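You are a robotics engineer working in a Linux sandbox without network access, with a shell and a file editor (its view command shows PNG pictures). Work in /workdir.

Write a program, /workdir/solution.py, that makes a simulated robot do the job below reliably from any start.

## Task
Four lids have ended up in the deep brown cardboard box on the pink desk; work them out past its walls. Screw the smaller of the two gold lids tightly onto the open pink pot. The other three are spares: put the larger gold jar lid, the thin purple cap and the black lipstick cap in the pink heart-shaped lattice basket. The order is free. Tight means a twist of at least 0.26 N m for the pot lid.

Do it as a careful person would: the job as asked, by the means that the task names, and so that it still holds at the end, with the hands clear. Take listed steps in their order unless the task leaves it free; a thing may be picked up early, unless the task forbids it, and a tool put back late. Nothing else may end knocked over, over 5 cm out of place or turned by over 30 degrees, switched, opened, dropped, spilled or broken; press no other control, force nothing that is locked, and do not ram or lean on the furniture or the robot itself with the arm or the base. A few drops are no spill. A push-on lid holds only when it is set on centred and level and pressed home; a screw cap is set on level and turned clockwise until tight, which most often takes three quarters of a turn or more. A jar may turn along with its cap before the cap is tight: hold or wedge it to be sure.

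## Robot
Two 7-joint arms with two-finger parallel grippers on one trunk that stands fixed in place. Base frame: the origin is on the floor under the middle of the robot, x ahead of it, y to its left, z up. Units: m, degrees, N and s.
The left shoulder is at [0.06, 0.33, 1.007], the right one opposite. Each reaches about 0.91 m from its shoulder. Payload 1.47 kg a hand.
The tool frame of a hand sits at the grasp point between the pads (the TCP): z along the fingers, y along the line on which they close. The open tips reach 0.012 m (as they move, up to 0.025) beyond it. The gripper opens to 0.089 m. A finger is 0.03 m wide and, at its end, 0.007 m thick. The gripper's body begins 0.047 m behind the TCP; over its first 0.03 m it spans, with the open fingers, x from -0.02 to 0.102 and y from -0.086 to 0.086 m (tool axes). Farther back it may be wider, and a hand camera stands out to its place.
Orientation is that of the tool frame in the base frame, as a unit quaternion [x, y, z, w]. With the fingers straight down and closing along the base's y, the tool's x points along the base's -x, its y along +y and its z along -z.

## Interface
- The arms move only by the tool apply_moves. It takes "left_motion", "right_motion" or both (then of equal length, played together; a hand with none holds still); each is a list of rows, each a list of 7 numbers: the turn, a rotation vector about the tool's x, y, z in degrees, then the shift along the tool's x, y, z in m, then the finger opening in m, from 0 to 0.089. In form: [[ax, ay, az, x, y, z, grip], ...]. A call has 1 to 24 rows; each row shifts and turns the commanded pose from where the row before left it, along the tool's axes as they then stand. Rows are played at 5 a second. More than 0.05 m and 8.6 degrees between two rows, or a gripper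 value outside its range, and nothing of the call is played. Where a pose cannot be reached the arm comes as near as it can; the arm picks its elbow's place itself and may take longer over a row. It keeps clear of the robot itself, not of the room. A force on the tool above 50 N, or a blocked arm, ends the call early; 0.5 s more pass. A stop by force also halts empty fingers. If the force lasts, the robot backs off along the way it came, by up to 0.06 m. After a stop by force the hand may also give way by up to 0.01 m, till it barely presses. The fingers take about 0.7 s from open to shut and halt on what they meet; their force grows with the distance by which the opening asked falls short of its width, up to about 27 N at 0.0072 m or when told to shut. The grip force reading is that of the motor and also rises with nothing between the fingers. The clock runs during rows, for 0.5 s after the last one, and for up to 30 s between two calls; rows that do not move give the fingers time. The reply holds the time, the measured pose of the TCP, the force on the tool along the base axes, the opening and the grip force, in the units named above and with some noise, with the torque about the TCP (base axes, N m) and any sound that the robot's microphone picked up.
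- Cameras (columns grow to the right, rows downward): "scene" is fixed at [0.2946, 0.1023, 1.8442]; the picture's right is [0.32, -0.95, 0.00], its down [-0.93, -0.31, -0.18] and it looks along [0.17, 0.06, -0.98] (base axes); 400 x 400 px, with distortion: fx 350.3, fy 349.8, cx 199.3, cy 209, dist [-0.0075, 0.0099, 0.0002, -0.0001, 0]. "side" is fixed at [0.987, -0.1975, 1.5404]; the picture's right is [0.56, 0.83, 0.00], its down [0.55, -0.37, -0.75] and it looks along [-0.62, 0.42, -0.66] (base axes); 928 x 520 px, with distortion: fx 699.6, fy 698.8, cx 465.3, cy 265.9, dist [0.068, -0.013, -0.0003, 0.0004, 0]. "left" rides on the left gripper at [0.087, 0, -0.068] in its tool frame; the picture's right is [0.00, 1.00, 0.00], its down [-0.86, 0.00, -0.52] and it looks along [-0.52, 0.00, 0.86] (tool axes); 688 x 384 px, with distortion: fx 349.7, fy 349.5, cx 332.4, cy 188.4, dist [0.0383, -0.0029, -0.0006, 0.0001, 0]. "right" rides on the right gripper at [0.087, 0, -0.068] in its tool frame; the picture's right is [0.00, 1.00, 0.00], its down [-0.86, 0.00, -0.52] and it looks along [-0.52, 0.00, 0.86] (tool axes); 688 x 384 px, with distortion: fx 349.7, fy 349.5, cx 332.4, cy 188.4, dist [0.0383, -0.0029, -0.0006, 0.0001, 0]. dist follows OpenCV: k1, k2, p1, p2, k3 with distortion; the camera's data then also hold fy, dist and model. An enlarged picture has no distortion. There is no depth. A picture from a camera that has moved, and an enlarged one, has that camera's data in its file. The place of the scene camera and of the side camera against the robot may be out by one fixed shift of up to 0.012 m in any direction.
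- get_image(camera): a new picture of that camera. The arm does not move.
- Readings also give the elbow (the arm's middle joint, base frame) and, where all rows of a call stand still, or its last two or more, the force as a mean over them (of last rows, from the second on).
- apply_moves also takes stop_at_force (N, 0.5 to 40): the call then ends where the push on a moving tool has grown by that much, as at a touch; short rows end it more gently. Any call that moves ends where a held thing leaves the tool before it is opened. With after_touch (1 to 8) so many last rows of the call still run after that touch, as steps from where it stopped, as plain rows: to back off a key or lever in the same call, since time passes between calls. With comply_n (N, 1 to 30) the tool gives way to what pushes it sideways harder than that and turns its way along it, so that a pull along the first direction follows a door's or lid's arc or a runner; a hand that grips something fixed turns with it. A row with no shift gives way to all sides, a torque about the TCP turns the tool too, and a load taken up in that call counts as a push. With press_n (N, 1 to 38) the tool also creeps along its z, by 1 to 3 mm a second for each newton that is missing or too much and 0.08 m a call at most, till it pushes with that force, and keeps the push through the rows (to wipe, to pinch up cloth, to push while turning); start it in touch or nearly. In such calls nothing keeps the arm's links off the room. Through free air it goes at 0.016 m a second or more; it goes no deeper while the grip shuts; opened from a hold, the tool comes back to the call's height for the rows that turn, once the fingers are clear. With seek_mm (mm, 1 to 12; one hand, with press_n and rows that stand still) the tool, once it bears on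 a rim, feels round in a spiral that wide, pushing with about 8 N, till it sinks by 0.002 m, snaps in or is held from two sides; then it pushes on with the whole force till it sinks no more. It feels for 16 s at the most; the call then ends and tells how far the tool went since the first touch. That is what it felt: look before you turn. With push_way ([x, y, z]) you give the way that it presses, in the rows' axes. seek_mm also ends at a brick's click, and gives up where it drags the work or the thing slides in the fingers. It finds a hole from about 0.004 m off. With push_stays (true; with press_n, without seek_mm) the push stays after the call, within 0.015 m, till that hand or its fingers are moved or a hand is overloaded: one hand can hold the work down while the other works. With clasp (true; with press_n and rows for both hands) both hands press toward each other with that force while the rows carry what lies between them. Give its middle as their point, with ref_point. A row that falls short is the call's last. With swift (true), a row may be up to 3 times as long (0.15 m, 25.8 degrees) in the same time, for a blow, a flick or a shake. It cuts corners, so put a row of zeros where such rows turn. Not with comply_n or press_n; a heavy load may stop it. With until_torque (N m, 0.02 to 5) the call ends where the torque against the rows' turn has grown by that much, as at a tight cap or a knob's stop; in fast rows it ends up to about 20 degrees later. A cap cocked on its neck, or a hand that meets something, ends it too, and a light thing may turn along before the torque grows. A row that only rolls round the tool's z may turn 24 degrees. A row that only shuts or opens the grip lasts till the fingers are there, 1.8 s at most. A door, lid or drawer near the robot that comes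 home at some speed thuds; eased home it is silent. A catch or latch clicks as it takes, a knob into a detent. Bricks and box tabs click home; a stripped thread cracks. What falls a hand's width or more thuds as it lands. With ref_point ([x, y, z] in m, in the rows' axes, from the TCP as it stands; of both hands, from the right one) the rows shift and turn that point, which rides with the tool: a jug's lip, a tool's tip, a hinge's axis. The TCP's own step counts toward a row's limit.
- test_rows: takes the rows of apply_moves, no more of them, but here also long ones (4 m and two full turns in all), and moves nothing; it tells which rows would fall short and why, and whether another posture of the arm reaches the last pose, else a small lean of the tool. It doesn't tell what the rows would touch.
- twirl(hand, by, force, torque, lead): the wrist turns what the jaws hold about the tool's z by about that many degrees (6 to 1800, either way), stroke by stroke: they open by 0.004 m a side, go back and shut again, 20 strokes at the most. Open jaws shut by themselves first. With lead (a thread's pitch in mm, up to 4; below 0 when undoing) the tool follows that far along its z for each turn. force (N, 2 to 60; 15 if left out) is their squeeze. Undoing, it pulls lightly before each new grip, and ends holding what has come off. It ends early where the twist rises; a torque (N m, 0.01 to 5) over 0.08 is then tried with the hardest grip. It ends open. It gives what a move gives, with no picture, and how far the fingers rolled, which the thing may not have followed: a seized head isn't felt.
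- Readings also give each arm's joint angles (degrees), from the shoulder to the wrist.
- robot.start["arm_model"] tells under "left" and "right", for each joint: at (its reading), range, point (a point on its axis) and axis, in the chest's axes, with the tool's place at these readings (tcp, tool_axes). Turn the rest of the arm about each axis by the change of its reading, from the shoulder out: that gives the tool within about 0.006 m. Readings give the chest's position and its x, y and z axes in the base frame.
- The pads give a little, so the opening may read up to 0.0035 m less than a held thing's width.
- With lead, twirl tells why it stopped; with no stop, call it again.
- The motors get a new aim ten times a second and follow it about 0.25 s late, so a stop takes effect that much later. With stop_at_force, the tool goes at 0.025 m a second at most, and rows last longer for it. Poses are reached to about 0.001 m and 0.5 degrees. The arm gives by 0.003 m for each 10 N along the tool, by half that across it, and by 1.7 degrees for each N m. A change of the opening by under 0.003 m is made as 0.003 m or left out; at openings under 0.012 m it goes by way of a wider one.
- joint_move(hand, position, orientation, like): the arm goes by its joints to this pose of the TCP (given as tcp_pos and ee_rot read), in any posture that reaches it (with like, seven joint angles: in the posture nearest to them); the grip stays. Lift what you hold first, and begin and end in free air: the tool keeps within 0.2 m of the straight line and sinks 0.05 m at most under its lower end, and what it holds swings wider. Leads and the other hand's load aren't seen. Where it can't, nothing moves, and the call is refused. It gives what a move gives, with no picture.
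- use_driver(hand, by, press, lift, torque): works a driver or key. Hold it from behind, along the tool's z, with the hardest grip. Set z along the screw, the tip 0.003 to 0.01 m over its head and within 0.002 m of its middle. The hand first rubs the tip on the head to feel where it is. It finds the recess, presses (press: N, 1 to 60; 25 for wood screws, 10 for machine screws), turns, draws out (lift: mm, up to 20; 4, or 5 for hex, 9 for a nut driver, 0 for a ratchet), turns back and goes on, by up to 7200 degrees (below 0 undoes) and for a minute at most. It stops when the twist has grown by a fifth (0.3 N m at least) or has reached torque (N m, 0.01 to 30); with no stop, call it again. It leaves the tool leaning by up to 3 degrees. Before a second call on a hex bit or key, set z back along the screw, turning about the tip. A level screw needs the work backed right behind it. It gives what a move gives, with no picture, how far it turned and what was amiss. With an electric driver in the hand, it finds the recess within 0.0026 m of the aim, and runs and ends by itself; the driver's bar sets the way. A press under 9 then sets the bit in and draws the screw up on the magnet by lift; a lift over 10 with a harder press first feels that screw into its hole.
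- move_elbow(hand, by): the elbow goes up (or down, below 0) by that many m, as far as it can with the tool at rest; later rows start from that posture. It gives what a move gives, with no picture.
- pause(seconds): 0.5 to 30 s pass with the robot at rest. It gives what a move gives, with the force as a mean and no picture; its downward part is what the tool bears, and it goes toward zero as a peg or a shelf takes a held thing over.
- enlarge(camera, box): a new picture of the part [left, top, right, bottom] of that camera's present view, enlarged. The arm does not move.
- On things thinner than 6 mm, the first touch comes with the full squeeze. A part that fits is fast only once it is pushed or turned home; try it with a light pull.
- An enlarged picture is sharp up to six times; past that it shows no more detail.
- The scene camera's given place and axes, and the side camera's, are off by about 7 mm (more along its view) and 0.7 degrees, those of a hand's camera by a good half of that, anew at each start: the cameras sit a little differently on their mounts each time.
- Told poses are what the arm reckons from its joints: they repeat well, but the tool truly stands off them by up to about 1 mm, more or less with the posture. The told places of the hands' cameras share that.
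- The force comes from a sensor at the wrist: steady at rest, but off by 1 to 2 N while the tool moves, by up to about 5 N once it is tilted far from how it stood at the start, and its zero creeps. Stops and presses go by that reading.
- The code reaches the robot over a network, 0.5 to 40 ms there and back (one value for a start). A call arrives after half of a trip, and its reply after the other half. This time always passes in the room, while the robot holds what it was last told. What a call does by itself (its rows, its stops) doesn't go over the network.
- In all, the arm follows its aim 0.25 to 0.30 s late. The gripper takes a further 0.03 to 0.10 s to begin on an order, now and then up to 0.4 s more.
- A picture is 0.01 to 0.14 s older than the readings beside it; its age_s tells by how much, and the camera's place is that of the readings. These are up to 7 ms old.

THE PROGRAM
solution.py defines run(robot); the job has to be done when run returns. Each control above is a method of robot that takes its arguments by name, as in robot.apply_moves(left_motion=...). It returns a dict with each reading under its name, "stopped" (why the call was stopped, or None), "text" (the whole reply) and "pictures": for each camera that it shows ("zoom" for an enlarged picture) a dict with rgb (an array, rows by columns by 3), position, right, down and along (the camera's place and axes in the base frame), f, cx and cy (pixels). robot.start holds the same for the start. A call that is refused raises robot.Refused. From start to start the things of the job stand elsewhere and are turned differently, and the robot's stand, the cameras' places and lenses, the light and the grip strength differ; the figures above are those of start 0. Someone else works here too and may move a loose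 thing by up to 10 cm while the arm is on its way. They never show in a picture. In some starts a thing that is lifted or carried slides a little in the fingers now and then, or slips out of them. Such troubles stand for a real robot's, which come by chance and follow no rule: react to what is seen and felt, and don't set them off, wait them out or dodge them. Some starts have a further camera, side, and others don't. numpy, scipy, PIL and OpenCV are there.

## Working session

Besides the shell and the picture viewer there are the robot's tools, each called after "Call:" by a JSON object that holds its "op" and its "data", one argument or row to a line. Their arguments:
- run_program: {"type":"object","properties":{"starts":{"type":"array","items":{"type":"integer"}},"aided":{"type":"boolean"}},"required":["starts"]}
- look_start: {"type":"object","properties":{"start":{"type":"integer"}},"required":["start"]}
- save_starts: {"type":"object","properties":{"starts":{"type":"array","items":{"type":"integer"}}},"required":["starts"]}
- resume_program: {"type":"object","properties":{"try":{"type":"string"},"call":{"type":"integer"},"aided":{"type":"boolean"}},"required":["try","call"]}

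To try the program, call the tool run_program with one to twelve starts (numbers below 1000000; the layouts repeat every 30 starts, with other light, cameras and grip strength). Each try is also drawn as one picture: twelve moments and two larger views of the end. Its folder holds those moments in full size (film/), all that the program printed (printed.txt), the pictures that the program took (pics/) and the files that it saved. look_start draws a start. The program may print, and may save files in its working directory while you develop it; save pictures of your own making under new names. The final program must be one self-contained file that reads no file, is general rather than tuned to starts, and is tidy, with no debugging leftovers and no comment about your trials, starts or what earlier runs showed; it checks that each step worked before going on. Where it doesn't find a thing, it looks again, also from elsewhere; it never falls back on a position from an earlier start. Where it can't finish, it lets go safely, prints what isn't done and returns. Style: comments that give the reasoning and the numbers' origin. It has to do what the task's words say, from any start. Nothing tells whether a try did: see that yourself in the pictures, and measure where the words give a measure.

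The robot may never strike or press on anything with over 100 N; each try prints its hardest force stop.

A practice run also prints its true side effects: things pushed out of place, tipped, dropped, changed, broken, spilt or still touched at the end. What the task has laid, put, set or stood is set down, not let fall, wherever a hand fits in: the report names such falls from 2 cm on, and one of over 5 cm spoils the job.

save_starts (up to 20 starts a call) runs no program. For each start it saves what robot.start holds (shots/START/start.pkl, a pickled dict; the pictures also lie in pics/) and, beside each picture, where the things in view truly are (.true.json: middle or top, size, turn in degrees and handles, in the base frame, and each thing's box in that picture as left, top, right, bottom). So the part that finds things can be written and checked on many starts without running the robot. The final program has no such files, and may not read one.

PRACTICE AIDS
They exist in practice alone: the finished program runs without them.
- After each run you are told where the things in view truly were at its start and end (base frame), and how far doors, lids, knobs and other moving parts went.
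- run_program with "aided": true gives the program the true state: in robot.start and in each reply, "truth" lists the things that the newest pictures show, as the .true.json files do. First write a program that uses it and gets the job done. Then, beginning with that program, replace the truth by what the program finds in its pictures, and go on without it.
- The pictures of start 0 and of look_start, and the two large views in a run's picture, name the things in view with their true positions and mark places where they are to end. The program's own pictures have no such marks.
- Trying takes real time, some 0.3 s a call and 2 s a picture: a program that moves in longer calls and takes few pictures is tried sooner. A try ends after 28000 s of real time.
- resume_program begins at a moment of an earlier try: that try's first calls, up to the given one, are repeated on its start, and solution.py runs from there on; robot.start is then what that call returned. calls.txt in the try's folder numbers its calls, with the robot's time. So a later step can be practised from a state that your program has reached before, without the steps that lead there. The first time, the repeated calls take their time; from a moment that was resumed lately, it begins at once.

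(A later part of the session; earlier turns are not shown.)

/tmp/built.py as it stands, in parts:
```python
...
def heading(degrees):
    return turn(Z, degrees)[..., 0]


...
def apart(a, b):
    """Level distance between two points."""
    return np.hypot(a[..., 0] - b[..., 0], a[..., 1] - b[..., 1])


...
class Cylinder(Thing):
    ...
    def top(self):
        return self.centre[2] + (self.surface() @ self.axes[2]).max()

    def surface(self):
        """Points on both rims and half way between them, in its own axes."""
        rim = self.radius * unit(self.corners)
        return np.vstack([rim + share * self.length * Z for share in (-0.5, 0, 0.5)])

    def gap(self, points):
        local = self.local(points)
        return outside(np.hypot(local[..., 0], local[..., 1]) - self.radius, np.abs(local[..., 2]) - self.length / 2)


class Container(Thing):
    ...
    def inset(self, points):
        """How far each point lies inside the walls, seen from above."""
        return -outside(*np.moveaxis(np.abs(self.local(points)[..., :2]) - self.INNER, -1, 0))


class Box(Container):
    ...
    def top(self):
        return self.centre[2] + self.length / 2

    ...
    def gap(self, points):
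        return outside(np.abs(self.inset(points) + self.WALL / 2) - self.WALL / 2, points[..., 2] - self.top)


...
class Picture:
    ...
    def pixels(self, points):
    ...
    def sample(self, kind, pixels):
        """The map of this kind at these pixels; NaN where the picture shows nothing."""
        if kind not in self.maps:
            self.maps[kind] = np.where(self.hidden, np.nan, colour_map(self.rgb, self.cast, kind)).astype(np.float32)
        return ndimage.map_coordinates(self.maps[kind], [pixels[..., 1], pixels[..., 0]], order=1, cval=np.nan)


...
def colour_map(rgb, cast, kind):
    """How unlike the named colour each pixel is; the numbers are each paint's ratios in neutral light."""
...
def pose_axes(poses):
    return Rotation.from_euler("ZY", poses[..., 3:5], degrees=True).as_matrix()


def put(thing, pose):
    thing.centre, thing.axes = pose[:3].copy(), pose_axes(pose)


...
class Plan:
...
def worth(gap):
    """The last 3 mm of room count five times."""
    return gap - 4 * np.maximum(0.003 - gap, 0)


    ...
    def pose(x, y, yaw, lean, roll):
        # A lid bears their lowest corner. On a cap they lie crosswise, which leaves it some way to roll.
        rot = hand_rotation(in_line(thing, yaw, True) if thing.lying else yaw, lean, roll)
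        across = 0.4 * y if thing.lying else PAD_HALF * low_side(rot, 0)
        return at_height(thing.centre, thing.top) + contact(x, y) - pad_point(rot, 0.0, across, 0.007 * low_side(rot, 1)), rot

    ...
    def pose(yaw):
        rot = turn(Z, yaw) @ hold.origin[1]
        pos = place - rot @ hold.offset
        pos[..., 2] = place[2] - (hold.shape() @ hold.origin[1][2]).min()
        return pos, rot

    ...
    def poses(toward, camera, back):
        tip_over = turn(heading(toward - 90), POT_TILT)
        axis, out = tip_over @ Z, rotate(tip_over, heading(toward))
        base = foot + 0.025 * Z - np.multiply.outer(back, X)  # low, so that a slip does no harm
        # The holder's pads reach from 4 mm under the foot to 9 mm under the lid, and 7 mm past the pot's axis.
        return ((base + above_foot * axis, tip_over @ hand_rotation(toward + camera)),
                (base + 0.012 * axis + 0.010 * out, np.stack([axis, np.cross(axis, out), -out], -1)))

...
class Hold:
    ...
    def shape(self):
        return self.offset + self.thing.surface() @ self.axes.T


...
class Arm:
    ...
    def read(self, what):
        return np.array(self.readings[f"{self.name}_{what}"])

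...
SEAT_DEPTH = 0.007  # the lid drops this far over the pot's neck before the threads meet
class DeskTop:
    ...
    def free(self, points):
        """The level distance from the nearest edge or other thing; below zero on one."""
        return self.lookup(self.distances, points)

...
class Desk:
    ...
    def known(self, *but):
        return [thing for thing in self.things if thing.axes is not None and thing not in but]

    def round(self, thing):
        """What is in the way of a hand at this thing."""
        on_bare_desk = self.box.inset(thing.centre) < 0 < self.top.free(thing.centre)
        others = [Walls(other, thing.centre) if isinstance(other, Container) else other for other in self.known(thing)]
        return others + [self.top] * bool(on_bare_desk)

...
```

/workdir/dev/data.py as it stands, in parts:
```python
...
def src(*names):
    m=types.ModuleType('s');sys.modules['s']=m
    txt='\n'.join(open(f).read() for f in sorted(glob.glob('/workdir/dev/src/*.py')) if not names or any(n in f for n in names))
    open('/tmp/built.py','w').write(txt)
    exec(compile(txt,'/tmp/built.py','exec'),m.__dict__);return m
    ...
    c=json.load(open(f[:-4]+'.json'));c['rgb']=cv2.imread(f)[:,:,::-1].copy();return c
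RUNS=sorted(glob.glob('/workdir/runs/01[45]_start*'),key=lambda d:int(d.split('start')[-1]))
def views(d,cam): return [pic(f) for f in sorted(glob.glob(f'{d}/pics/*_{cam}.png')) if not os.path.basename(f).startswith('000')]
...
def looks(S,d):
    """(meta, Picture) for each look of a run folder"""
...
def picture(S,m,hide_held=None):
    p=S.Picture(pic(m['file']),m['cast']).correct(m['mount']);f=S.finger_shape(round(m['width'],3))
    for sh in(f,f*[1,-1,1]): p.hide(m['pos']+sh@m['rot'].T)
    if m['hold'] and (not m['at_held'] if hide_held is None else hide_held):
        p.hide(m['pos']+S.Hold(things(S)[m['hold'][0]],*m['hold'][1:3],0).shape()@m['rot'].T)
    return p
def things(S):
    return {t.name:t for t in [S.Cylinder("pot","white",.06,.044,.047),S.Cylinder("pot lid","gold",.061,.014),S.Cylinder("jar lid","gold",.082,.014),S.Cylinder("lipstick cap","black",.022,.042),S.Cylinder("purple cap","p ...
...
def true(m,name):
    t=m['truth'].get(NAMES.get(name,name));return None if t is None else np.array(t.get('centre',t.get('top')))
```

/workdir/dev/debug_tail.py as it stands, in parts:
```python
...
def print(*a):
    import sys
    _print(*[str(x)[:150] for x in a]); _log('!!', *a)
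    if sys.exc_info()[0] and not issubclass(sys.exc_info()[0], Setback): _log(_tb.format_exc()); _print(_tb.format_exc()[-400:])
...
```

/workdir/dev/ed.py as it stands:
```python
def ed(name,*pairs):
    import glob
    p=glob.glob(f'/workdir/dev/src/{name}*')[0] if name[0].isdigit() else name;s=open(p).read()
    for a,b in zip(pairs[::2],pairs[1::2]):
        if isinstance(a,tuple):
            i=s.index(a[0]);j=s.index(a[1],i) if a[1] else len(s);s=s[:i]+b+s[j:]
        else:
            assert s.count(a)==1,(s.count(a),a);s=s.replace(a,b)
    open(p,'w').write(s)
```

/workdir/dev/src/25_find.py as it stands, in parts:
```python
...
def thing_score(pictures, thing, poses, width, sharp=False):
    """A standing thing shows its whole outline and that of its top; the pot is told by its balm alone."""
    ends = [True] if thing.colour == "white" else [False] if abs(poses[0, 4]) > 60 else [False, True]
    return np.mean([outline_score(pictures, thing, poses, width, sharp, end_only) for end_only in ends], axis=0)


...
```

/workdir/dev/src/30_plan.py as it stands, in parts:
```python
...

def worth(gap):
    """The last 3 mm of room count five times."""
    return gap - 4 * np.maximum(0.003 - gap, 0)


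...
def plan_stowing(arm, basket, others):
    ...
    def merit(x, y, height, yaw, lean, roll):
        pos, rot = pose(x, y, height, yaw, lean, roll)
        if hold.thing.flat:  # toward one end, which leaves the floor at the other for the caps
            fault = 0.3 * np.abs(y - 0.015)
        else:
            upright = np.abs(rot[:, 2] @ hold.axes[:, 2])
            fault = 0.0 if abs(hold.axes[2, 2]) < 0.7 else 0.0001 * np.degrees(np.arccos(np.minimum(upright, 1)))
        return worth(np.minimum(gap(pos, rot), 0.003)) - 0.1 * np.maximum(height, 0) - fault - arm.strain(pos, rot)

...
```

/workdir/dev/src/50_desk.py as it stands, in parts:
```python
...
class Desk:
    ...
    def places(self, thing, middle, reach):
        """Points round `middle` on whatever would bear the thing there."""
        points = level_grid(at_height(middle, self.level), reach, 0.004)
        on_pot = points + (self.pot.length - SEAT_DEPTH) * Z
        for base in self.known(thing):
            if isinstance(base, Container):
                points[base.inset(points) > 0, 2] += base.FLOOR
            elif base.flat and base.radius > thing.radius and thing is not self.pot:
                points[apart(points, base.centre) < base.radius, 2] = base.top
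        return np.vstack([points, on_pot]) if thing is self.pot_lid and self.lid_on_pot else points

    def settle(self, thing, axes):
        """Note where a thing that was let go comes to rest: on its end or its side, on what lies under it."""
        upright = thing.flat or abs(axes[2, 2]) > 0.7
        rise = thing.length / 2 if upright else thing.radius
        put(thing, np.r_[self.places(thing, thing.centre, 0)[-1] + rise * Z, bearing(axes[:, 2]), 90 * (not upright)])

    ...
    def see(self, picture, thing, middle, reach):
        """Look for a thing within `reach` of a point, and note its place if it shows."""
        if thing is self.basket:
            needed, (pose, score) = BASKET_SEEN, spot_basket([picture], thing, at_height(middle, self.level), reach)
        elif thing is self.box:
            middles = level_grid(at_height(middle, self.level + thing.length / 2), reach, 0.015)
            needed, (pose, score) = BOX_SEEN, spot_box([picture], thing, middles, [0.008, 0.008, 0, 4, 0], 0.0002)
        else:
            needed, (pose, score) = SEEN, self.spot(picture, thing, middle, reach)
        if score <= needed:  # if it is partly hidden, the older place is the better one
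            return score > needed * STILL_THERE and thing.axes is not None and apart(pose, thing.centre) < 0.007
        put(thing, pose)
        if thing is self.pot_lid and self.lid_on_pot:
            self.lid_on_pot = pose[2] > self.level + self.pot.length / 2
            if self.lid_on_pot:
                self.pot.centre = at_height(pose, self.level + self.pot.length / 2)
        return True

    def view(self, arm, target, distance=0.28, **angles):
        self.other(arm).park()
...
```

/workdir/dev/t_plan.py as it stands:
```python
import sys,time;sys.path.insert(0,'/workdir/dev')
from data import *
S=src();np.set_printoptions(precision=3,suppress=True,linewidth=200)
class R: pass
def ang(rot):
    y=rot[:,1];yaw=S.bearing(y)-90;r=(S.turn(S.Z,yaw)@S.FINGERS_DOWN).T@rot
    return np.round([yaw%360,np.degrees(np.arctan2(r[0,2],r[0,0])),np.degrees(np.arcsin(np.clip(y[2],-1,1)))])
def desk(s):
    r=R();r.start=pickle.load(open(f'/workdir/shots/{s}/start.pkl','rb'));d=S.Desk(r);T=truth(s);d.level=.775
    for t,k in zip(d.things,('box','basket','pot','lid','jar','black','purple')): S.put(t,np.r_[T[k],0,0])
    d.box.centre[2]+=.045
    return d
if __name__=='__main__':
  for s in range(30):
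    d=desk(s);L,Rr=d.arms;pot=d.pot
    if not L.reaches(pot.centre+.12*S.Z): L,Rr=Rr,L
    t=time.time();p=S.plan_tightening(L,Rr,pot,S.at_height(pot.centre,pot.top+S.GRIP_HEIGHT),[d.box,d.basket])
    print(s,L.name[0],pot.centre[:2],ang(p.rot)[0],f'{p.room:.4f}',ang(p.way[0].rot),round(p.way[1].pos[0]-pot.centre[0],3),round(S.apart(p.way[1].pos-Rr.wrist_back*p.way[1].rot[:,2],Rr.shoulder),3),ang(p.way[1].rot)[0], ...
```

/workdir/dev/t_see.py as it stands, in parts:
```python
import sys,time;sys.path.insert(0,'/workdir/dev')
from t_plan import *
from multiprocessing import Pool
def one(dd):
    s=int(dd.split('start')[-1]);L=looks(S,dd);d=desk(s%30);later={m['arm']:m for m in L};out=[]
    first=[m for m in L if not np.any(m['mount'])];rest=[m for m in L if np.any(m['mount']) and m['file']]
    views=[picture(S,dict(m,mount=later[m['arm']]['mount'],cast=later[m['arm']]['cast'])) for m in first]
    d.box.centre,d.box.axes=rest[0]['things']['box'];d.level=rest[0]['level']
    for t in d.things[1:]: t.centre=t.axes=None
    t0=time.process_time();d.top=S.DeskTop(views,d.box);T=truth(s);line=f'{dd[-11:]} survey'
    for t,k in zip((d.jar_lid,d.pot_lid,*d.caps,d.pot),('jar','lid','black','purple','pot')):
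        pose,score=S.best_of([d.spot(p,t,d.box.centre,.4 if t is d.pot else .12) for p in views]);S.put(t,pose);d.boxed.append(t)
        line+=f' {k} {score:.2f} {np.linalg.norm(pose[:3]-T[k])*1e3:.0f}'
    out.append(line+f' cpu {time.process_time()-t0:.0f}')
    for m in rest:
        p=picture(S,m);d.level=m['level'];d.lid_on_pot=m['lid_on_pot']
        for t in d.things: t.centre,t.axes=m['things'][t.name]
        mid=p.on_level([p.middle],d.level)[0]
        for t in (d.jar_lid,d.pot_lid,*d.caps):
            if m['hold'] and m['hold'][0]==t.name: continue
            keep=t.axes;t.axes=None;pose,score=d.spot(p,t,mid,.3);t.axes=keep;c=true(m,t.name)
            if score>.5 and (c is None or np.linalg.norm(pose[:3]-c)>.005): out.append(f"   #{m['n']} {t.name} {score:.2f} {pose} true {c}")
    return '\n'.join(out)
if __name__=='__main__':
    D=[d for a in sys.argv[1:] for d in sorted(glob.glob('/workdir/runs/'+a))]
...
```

```bash
cd /workdir/dev; python3 - <<'EOF'
import sys;sys.path.insert(0,'/workdir/dev')
from ed import ed
ed('25','''    """A standing thing shows its whole outline and that of its top; the pot is told by its balm alone."""
    ends = [True] if thing.colour == "white" else [False] if abs(poses[0, 4]) > 60 else [False, True]
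''','''    """A lid's side is often in shade, so its top's outline counts too; the pot is told by its balm alone."""
    ends = [True] if thing.colour == "white" else [False, True] if thing.flat else [False]
''')
ed('30','''def worth(gap):
    """The last 3 mm of room count five times."""
    return gap - 4 * np.maximum(0.003 - gap, 0)
''','''def worth(gap, needed=0.003):
    """Room that is needed counts five times."""
    return gap - 4 * np.maximum(needed - gap, 0)
''','worth(np.minimum(gap(pos, rot), 0.003))','worth(np.minimum(gap(pos, rot), 0.003), 0.001)')
ed('50',('        on_pot = points + (self.pot.length','    def settle'),'''        for base in self.known(thing):
            if isinstance(base, Container):
                points[base.inset(points) > 0, 2] += base.FLOOR
            elif base is self.pot or base.flat and base.radius > thing.radius and thing is not self.pot:
                points[apart(points, base.centre) < base.radius, 2] = base.top - SEAT_DEPTH * (base is self.pot)
        if thing is self.pot_lid and self.lid_on_pot:  # the two may have been moved together
            return np.vstack([points, points[points[:, 2] == self.level] + (self.pot.length - SEAT_DEPTH) * Z])
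        return points

''',
('        if thing is self.pot_lid and self.lid_on_pot:\n            self.lid_on_pot','        return True\n\n    def view'),'''        if thing is self.pot_lid:
            self.lid_on_pot = pose[2] > self.level + self.pot.length - SEAT_DEPTH
            if self.lid_on_pot:
                put(self.pot, np.r_[pose[:2], self.level + self.pot.length / 2, 0, 0])
''')
s=open('t_see.py').read().replace('''true {c}")''','''true {c} free {d.top.free(pose[:3])*1e3:.0f} {d.top.free(pose[:3]+t.surface()@S.pose_axes(pose).T).min()*1e3:.0f} ring {ring(p,t,pose):.2f} slope {np.degrees(np.arctan2(S.apart(p.place,pose),p.place[2]-pose[2])):.0f}")
            elif score>.5 and not t.flat: E.append((t.name,S.apart(pose,c)*1e3,score))''').replace("out=[]\n","out=[];E=[]\n",1).replace("    return '\\n'.join(out)","""    for n in('lipstick cap','purple cap'): out.append(f"{n} err {np.percentile([e[1] for e in E if e[0]==n],[50,90,100])} score {np.percentile([e[2] for e in E if e[0]==n],[0,10,50])}")
    return '\\n'.join(out)""").replace("def one(","""def ring(p,t,pose):
    h=S.heading(np.arange(0,360,15));ax=S.pose_axes(pose)[:,2]*[1,1,0]
    pts=pose[:3]+h*(t.radius+.008)+np.sign(h@ax)[:,None]*ax*(t.length/2-t.radius/2)
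    u=p.sample('desk',p.pixels(pts));return (u<.08).sum()/max(np.isfinite(u).sum(),1)
def one(""")
open('t_see.py','w').write(s)
EOF
OMP_NUM_THREADS=1 python3 t_see.py '021_start0' '021_start10' '021_start20' '021_start9' '020_start19' '020_start5' | sed 's/true \[[^]]*\]//; s/  */ /g' | grep -v "pot lid.*None" | cut -c1-130
```

```text
/021_start0 survey jar 0.72 1 lid 0.80 1 black 0.88 1 purple 0.99 1 pot 0.74 1 cpu 6
 #52 lipstick cap 0.55 [ 0.534 0.238 0.785 19.125 90. ] free 12 -4 ring 0.71 slope 19
 #55 lipstick cap 0.79 [ 0.801 0.235 0.785 96.75 90. ] free 24 14 ring 0.58 slope 33
 #61 lipstick cap 0.62 [ 0.515 0.236 0.785 2.625 90. ] free 11 -6 ring 0.56 slope 49
 #71 lipstick cap 0.59 [ 0.834 0.192 0.787 167.25 90. ] free 19 8 ring 0.64 slope 40
 #74 lipstick cap 0.52 [ 0.543 0.242 0.787 42.375 90. ] free 9 -5 ring 0.85 slope 40
 #83 lipstick cap 0.80 [ 0.801 0.235 0.786 100.125 90. ] free 24 13 ring 0.47 slope 44
 #92 lipstick cap 0.60 [ 0.803 0.223 0.786 114.75 90. ] free 27 13 ring 0.21 slope 36
 #98 lipstick cap 0.61 [ 0.508 0.02 0.79 25.5 90. ] free 148 124 ring 0.00 slope 31
 #115 lipstick cap 0.55 [0.377 0.214 0.796 0. 0. ] free 12 -3 ring 0.28 slope 28
 #118 lipstick cap 0.70 [ 0.455 0.222 0.786 150. 90. ] free 24 5 ring 0.29 slope 47
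 #121 lipstick cap 0.56 [ 0.536 0.237 0.786 3.75 90. ] free 13 -1 ring 0.58 slope 15
 #127 lipstick cap 0.55 [ 0.359 0.372 0.786 83.25 90. ] free 3 -15 ring 0.21 slope 52
 #138 lipstick cap 0.53 [ 0.542 0.235 0.786 31.125 90. ] free 16 4 ring 0.67 slope 31
 #141 lipstick cap 0.53 [ 0.36 0.369 0.786 85.875 90. ] free 5 -14 ring 0.27 slope 52
 #151 lipstick cap 0.66 [ 0.486 0.234 0.786 3. 90. ] free 11 -6 ring 0.58 slope 47
 #170 lipstick cap 0.55 [0.812 0.384 0.796 0. 0. ] free 16 6 ring 0.44 slope 27
 #178 purple cap 0.61 [ 0.522 -0.191 0.804 0. 0. ] free 9 -3 ring 0.00 slope 53
 #191 purple cap 0.68 [ 0.374 -0.185 0.784 -5.625 90. ] free 2 -28 ring 0.28 slope 59
 #218 purple cap 0.55 [ 0.362 -0.155 0.784 88.875 90. ] free -8 -17 ring 0.00 slope 40
lipstick cap err [1.469 2.757 4.098] score [0.581 0.619 0.708]
purple cap err [0.937 1.698 4.42 ] score [0.87 0.898 0.979]
021_start10 survey jar 0.81 1 lid 0.82 3 black 0.89 1 purple 0.99 1 pot 0.77 1 cpu 6
 #52 lipstick cap 0.59 [ 0.682 -0.186 0.789 55.125 90. ] free 177 156 ring 0.00 slope 36
 #55 lipstick cap 0.63 [ 0.924 0.194 0.785 112.5 90. ] free 37 16 ring 0.88 slope 20
 #63 lipstick cap 0.61 [ 0.684 -0.182 0.789 146.25 90. ] free 179 156 ring 0.00 slope 20
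 #94 lipstick cap 0.70 [ 0.676 -0.123 0.8 0. 0. ] free 164 154 ring 0.06 slope 26
 #94 purple cap 0.85 [ 0.667 -0.115 0.808 0. 0. ] free 156 148 ring 0.00 slope 25
 #97 purple cap 0.65 [ 0.501 -0.261 0.783 94.5 90. ] free -2 -14 ring 0.17 slope 48
 #111 lipstick cap 0.55 [ 0.612 0.031 0.786 157.125 90. ] free 9 -6 ring 0.71 slope 15
 #114 lipstick cap 0.55 [ 0.672 0.031 0.786 2.625 90. ] free 14 -6 ring 0.50 slope 21
 #114 purple cap 0.67 [ 0.502 -0.263 0.783 94.125 90. ] free -1 -14 ring 0.33 slope 48
 #124 lipstick cap 0.67 [ 0.953 0.033 0.786 98.25 90. ] free 4 -15 ring 0.46 slope 52
 #133 jar lid 0.77 [0.643 0.093 0.782 0. 0. ] free -52 -57 ring 0.00 slope 17
 #133 lipstick cap 0.53 [ 0.663 0.036 0.786 136.5 90. ] free 7 -20 ring 0.42 slope 21
 #133 purple cap 0.98 [ 0.668 -0.151 0.787 76.5 90. ] free 162 148 ring 0.00 slope 43
 #136 jar lid 0.64 [0.651 0.097 0.782 0. 0. ] free -54 -59 ring 0.00 slope 2
 #136 lipstick cap 0.65 [ 0.687 -0.194 0.79 99. 90. ] free 182 168 ring 0.00 slope 42
 #139 lipstick cap 0.51 [0.529 0.052 0.796 0. 0. ] free 11 -3 ring 0.29 slope 31
 #142 jar lid 0.64 [0.65 0.097 0.782 0. 0. ] free -55 -60 ring 0.00 slope 1
 #142 lipstick cap 0.67 [ 0.687 -0.196 0.79 99. 90. ] free 182 168 ring 0.00 slope 43
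 #145 lipstick cap 0.50 [0.529 0.052 0.796 0. 0. ] free 11 -4 ring 0.25 slope 31
 #173 jar lid 0.66 [0.657 0.108 0.782 0. 0. ] free -48 -56 ring 0.00 slope 28
 #173 purple cap 0.87 [ 0.68 -0.123 0.787 143.625 90. ] free 165 139 ring 0.00 slope 25
 #196 lipstick cap 0.83 [ 0.948 0.035 0.786 97.125 90. ] free 8 -12 ring 0.64 slope 34
 #201 jar lid 0.74 [0.647 0.118 0.782 0. 0. ] free -55 -56 ring 0.00 slope 38
 #201 lipstick cap 0.59 [ 0.622 0.03 0.786 19.875 90. ] free 10 -12 ring 0.62 slope 28
 #204 jar lid 0.53 [0.638 0.156 0.782 0. 0. ] free -47 -56 ring 0.00 slope 65
 #204 lipstick cap 0.55 [ 0.515 -0.131 0.786 88.125 90. ] free 9 -7 ring 0.33 slope 54
 #211 jar lid 0.75 [0.646 0.118 0.782 0. 0. ] free -55 -56 ring 0.00 slope 38
 #211 lipstick cap 0.52 [ 0.682 0.03 0.786 3.375 90. ] free 15 2 ring 0.75 slope 27
 #214 lipstick cap 0.65 [ 0.682 0.035 0.786 2.25 90. ] free 10 -6 ring 0.85 slope 39
 #231 jar lid 0.67 [0.657 0.108 0.782 0. 0. ] free -48 -57 ring 0.00 slope 29
 #231 lipstick cap 0.57 [ 0.612 0.03 0.786 157.5 90. ] free 9 -6 ring 0.75 slope 16
 #234 lipstick cap 0.70 [ 0.619 0.034 0.786 0.375 90. ] free 6 -10 ring 0.75 slope 46
 #249 jar lid 0.68 [0.657 0.108 0.782 0. 0. ] free -48 -56 ring 0.00 slope 29
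 #249 lipstick cap 0.62 [ 0.62 0.027 0.786 0.75 90. ] free 13 -1 ring 0.67 slope 16
 #252 lipstick cap 0.71 [ 0.619 0.033 0.786 5.625 90. ] free 7 -11 ring 0.67 slope 46
 #261 lipstick cap 0.59 [ 1.069 -0.014 0.786 12.75 90. ] free 46 23 ring 0.38 slope 60
 #273 lipstick cap 0.55 [ 0.524 -0.223 0.786 36.75 90. ] free 24 -1 ring 1.00 slope 50
 #283 lipstick cap 0.62 [ 0.621 0.034 0.786 16.5 90. ] free 6 -16 ring 0.50 slope 41
 #286 purple cap 0.50 [ 0.72 -0.404 0.783 73.125 90. ] free -14 -45 ring 0.00 slope 51
 #295 lipstick cap 0.53 [ 0.527 -0.383 0.786 -0.75 90. ] free 7 -20 ring 0.18 slope 49
 #314 jar lid 0.56 [ 0.534 -0.185 0.782 0. 0. ] free 29 -16 ring 0.46 slope 28
 #314 purple cap 0.80 [ 0.518 -0.366 0.783 109.875 90. ] free 1 -14 ring 0.17 slope 41
lipstick cap err [0.646 1.321 1.819] score [0.539 0.562 0.648]
purple cap err [1.098 2.761 4.854] score [0.636 0.795 0.935]
021_start20 survey jar 0.79 2 lid 0.80 2 black 0.85 2 purple 0.99 2 pot 0.78 2 cpu 6
 #50 lipstick cap 0.67 [ 0.479 0.239 0.788 5.25 90. ] free 4 -11 ring 0.89 slope 43
 #53 purple cap 0.53 [ 0.469 0.088 0.789 138.75 90. ] free 113 105 ring 0.00 slope 48
 #63 lipstick cap 0.54 [ 0.43 0.238 0.786 1.875 90. ] free 7 -12 ring 0.61 slope 42
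 #66 purple cap 0.61 [ 0.428 -0.2 0.805 0. 0. ] free -8 -16 ring 0.00 slope 55
 #151 purple cap 0.66 [ 0.303 -0.1 0.783 117.375 90. ] free -5 -22 ring 0.00 slope 48
lipstick cap err [1.434 1.487 1.5 ] score [0.666 0.69 0.786]
purple cap err [2.562 2.594 2.601] score [0.911 0.925 0.977]
/021_start9 survey jar 0.76 2 lid 0.78 3 black 0.87 3 purple 0.99 2 pot 0.77 3 cpu 5
 #53 purple cap 0.56 [ 0.539 -0.193 0.781 1.875 90. ] free -1 -11 ring 0.29 slope 43
 #66 purple cap 0.62 [ 0.432 -0.184 0.805 0. 0. ] free 11 0 ring 0.00 slope 51
 #75 purple cap 0.59 [ 0.364 -0.185 0.783 -7.125 90. ] free 6 -8 ring 0.25 slope 46
 #92 purple cap 0.64 [ 0.311 -0.165 0.783 115.875 90. ] free -9 -24 ring 0.00 slope 46
lipstick cap err [2.81 3.135 3.216] score [0.577 0.589 0.635]
purple cap err [0.972 1.286 1.364] score [0.986 0.986 0.988]
020_start19 survey jar 0.77 3 lid 0.76 3 black 0.87 3 purple 0.99 3 pot 0.74 3 cpu 6
 #54 lipstick cap 0.55 [ 0.59 0.241 0.783 49.125 90. ] free 10 -9 ring 0.75 slope 18
 #68 purple cap 0.87 [0.573 0.086 0.806 0. 0. ] free 159 151 ring 0.08 slope 39
 #71 purple cap 0.88 [0.576 0.086 0.806 0. 0. ] free 160 152 ring 0.08 slope 36
 #79 lipstick cap 0.82 [ 0.848 0.236 0.783 96.75 90. ] free 28 18 ring 0.58 slope 26
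 #79 purple cap 0.93 [ 0.563 0.055 0.784 55.875 90. ] free 153 130 ring 0.00 slope 44
 #82 lipstick cap 0.64 [ 0.823 0.393 0.783 111.75 90. ] free 25 2 ring 0.88 slope 20
 #88 lipstick cap 0.64 [ 0.553 0.235 0.783 5.25 90. ] free 10 -6 ring 0.47 slope 49
 #101 lipstick cap 0.53 [ 0.592 0.238 0.786 27.75 90. ] free 13 1 ring 0.92 slope 39
 #110 lipstick cap 0.75 [ 0.85 0.236 0.786 100.5 90. ] free 27 16 ring 0.47 slope 44
 #119 lipstick cap 0.57 [ 0.831 0.377 0.786 102. 90. ] free 38 15 ring 0.46 slope 22
 #143 lipstick cap 0.56 [ 0.59 0.238 0.786 49.125 90. ] free 12 -9 ring 0.56 slope 26
 #149 lipstick cap 0.58 [ 0.589 0.238 0.786 22.5 90. ] free 13 0 ring 0.92 slope 41
 #158 lipstick cap 0.74 [ 0.85 0.236 0.786 97.5 90. ] free 26 16 ring 0.54 slope 42
 #161 lipstick cap 0.59 [ 0.823 0.394 0.786 114.75 90. ] free 25 2 ring 0.62 slope 20
 #165 lipstick cap 0.74 [ 0.85 0.236 0.786 98.25 90. ] free 27 16 ring 0.54 slope 40
 #175 lipstick cap 0.59 [ 0.84 0.385 0.786 -7.875 90. ] free 27 12 ring 0.67 slope 20
 #180 lipstick cap 0.62 [ 0.582 0.234 0.786 0.375 90. ] free 17 -3 ring 0.89 slope 42
 #183 purple cap 0.58 [ 0.577 -0.186 0.804 0. 0. ] free 14 6 ring 0.00 slope 53
 #193 lipstick cap 0.64 [ 0.582 0.232 0.786 3.375 90. ] free 18 2 ring 0.83 slope 38
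 #223 purple cap 0.52 [ 0.4 -0.001 0.783 96. 90. ] free -10 -22 ring 0.21 slope 48
lipstick cap err [0.892 1.648 2.621] score [0.574 0.589 0.638]
purple cap err [1.06 1.831 2.908] score [0.857 0.869 0.967]
/020_start5 survey jar 0.75 1 lid 0.81 1 black 0.88 1 purple 0.99 2 pot 0.80 2 cpu 7
 #53 lipstick cap 0.55 [ 0.583 -0.088 0.791 55.125 90. ] free 129 113 ring 0.00 slope 37
 #56 lipstick cap 0.76 [ 0.85 0.134 0.787 97.125 90. ] free 10 -17 ring 0.67 slope 33
 #59 lipstick cap 0.65 [ 0.891 0.089 0.787 22.5 90. ] free 6 -8 ring 0.65 slope 41
 #62 lipstick cap 0.70 [ 0.576 -0.086 0.791 16.125 90. ] free 123 107 ring 0.00 slope 40
 #75 lipstick cap 0.54 [ 0.574 -0.024 0.8 0. 0. ] free 78 67 ring 0.00 slope 30
 #75 purple cap 0.72 [ 0.584 -0.022 0.808 0. 0. ] free 87 79 ring 0.00 slope 29
 #85 lipstick cap 0.72 [ 0.853 0.133 0.785 101.625 90. ] free 7 -19 ring 0.55 slope 45
 #89 lipstick cap 0.62 [ 0.824 0.293 0.785 112.125 90. ] free 32 8 ring 0.58 slope 20
 #92 lipstick cap 0.61 [ 0.856 0.154 0.785 3.75 90. ] free 15 -10 ring 0.40 slope 39
 #98 lipstick cap 0.55 [ 0.583 -0.089 0.789 57.375 90. ] free 129 113 ring 0.00 slope 37
 #98 purple cap 0.52 [ 0.556 -0.045 0.786 43.125 90. ] free 78 70 ring 0.00 slope 35
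 #104 lipstick cap 0.78 [ 0.851 0.133 0.785 97.875 90. ] free 9 -17 ring 0.64 slope 33
 #112 lipstick cap 0.61 [ 0.518 0.136 0.785 0.375 90. ] free 4 -8 ring 0.47 slope 38
 #115 purple cap 0.72 [ 0.556 0.015 0.786 111.375 90. ] free 50 36 ring 0.00 slope 41
 #118 lipstick cap 0.56 [ 0.59 -0.077 0.789 90.75 90. ] free 125 102 ring 0.00 slope 29
 #118 purple cap 0.87 [ 0.577 -0.012 0.808 0. 0. ] free 76 68 ring 0.04 slope 37
 #126 lipstick cap 0.85 [ 0.847 0.135 0.785 98.25 90. ] free 12 -14 ring 0.62 slope 24
 #129 lipstick cap 0.76 [ 0.851 0.134 0.785 97.5 90. ] free 9 -17 ring 0.64 slope 34
 #143 purple cap 0.53 [ 0.569 -0.018 0.786 125.625 90. ] free 71 42 ring 0.00 slope 30
lipstick cap err [1.722 3.665 4.65 ] score [0.539 0.57 0.62 ]
purple cap err [1.7 2.145 2.188] score [0.888 0.912 0.973]
```

```bash
cd /workdir/dev; cat > /tmp/v1.py <<'EOF'
import sys;sys.path.insert(0,'/workdir/dev')
from data import *
S=src();rows=[];cells=[]
for d,ns in [('021_start0',[115,98,101,89]),('021_start10',[52,63,133]),('020_start5',[53,98,118]),('021_start9',[53,66]),('020_start19',[54,101]),('021_start20',[50,63])]:
    L={m['n']:m for m in looks(S,'/workdir/runs/'+d)}
    for n in ns:
        n=min(k for k in L if k>=n);m=L[n];c=true(m,'lipstick cap')
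        if c is None: continue
        p=picture(S,m);u,v=p.pixels(c).round().astype(int);P=np.pad(p.rgb,((100,100),(100,100),(0,0)))[v+40:v+160,u+40:u+160]
        M=np.pad(S.colour_map(p.rgb,p.cast,'black'),100)[v+40:v+160,u+40:u+160]
        if P.shape[:2]!=(120,120): continue
        print(d,n,p.rgb[v,u],p.cast.round(2))
        im=np.hstack([(255*(P[...,::-1]/255)**.6).astype(np.uint8),cv2.cvtColor((M*200).clip(0,255).astype(np.uint8),cv2.COLOR_GRAY2BGR)])
        im=cv2.resize(im,None,fx=1.6,fy=1.6);cv2.putText(im,f'{d[4:]} {n}',(3,14),0,.45,(0,255,0));cells.append(im)
while len(cells)%4: cells.append(0*cells[0])
cv2.imwrite('m.png',np.vstack([np.hstack(cells[i:i+4]) for i in range(0,len(cells),4)]))
EOF
python3 /tmp/v1.py
```

```text
Traceback (most recent call last):
  File "/tmp/v1.py", line 12, in <module>
    print(d,n,p.rgb[v,u],p.cast.round(2))
              ~~~~~^^^^^
IndexError: index 691 is out of bounds for axis 1 with size 688
```

View /workdir/dev/m.png

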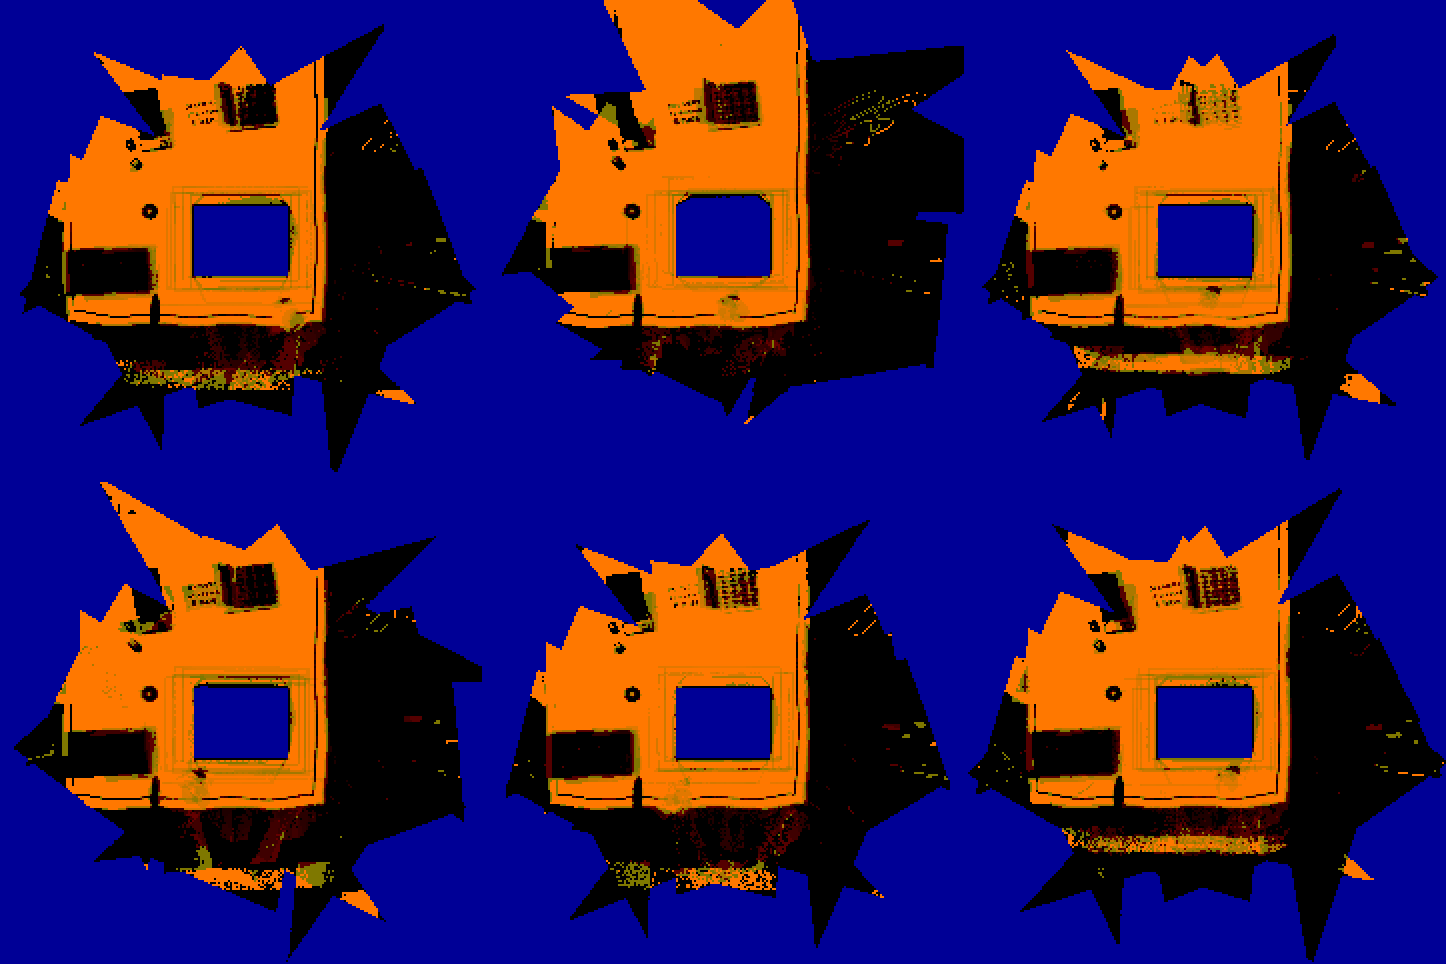

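```bash
cd /workdir/dev; sed -i 's/print(d,n,p.rgb\[v,u\],p.cast.round(2))/print(d,n,P[60,60],p.cast.round(2))/; s/\[115,98,101,89\]/[112,115,98,101,89]/' /tmp/v1.py; python3 /tmp/v1.py
```

```text
021_start0 112 [38 32 33] [0.02 0.02]
021_start0 115 [0 0 0] [0.02 0.02]
021_start0 98 [34 27 23] [0.02 0.02]
021_start0 109 [68 66 68] [0.02 0.02]
021_start10 52 [27 18 11] [0.02 0.  ]
021_start10 63 [41 36 34] [-0.   -0.01]
021_start10 133 [0 0 0] [0.02 0.  ]
020_start5 53 [31 19 10] [ 0.12 -0.14]
020_start5 98 [31 19 10] [ 0.12 -0.14]
020_start5 118 [30 20  9] [ 0.02 -0.07]
021_start9 53 [36 26 12] [ 0.01 -0.04]
021_start9 66 [57 49 49] [ 0.01 -0.04]
020_start19 54 [31 22 16] [-0.    0.02]
020_start19 101 [35 26 16] [-0.    0.02]
021_start20 50 [139 136 128] [-0.02 -0.04]
021_start20 63 [95 92 85] [-0.02 -0.04]
```

View /workdir/dev/m.png

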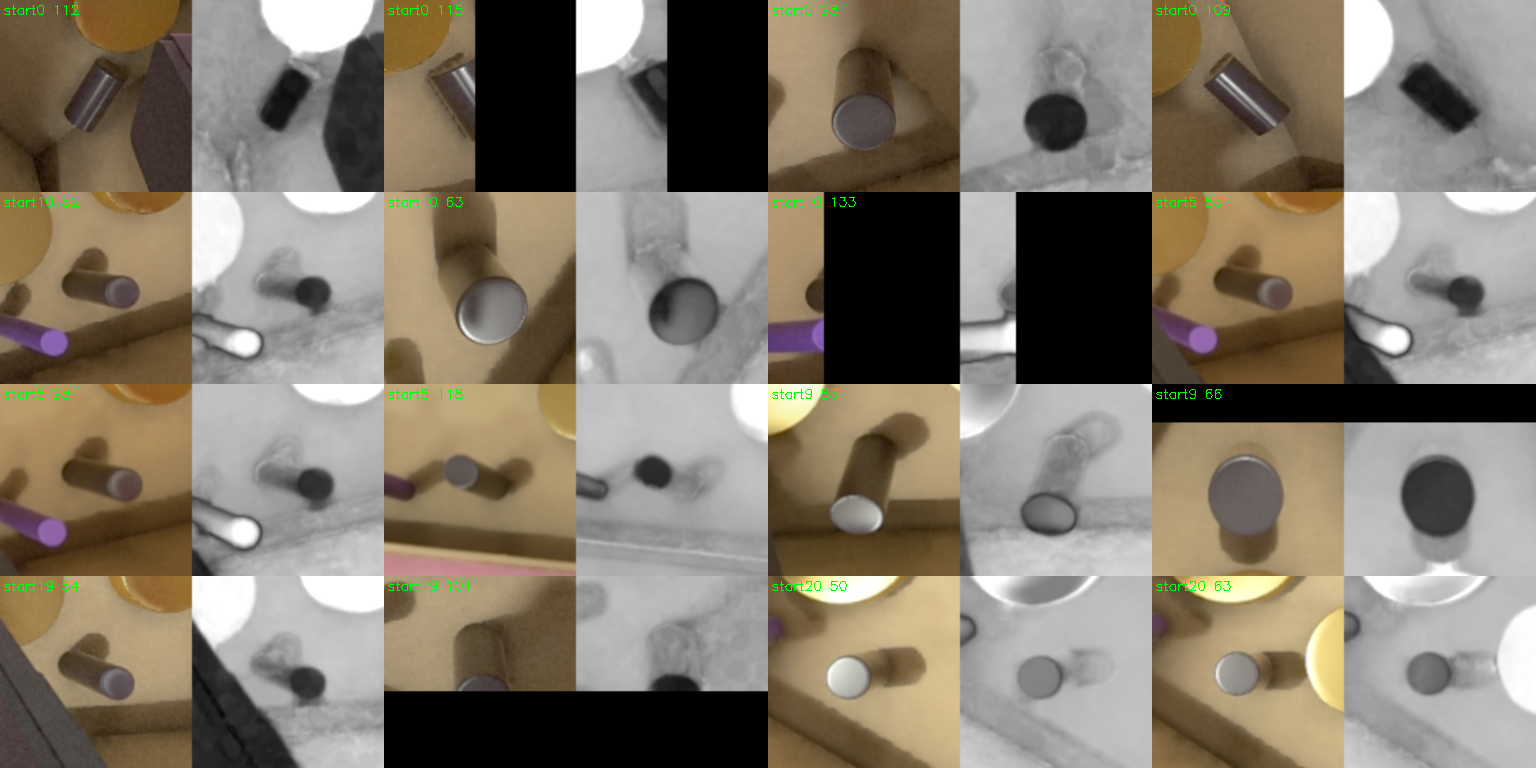

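```bash
cd /workdir/dev; cat > /tmp/v2.py <<'EOF'
import sys;sys.path.insert(0,'/workdir/dev')
from data import *
S=src();cells=[];cap=things(S)['lipstick cap']
for d,n,pose in [('021_start0',55,[.801,.235,.785,96.75,90]),('020_start5',126,[.847,.135,.785,98.25,90]),('020_start19',82,[.823,.393,.783,111.75,90]),('020_start19',180,[.582,.234,.786,.4,90])]:
    m={m['n']:m for m in looks(S,'/workdir/runs/'+d)}[n];p=picture(S,m);im=p.rgb[...,::-1].copy();pose=np.array(pose)
    cv2.polylines(im,[cv2.convexHull(p.pixels(pose[:3]+cap.surface()@S.pose_axes(pose).T).astype(np.int32))],True,(0,255,0),1);cells.append(im)
cv2.imwrite('m.png',np.vstack([np.hstack(cells[i:i+2]) for i in range(0,len(cells),2)]))
EOF
python3 /tmp/v2.py
```

```text
(no output)
```

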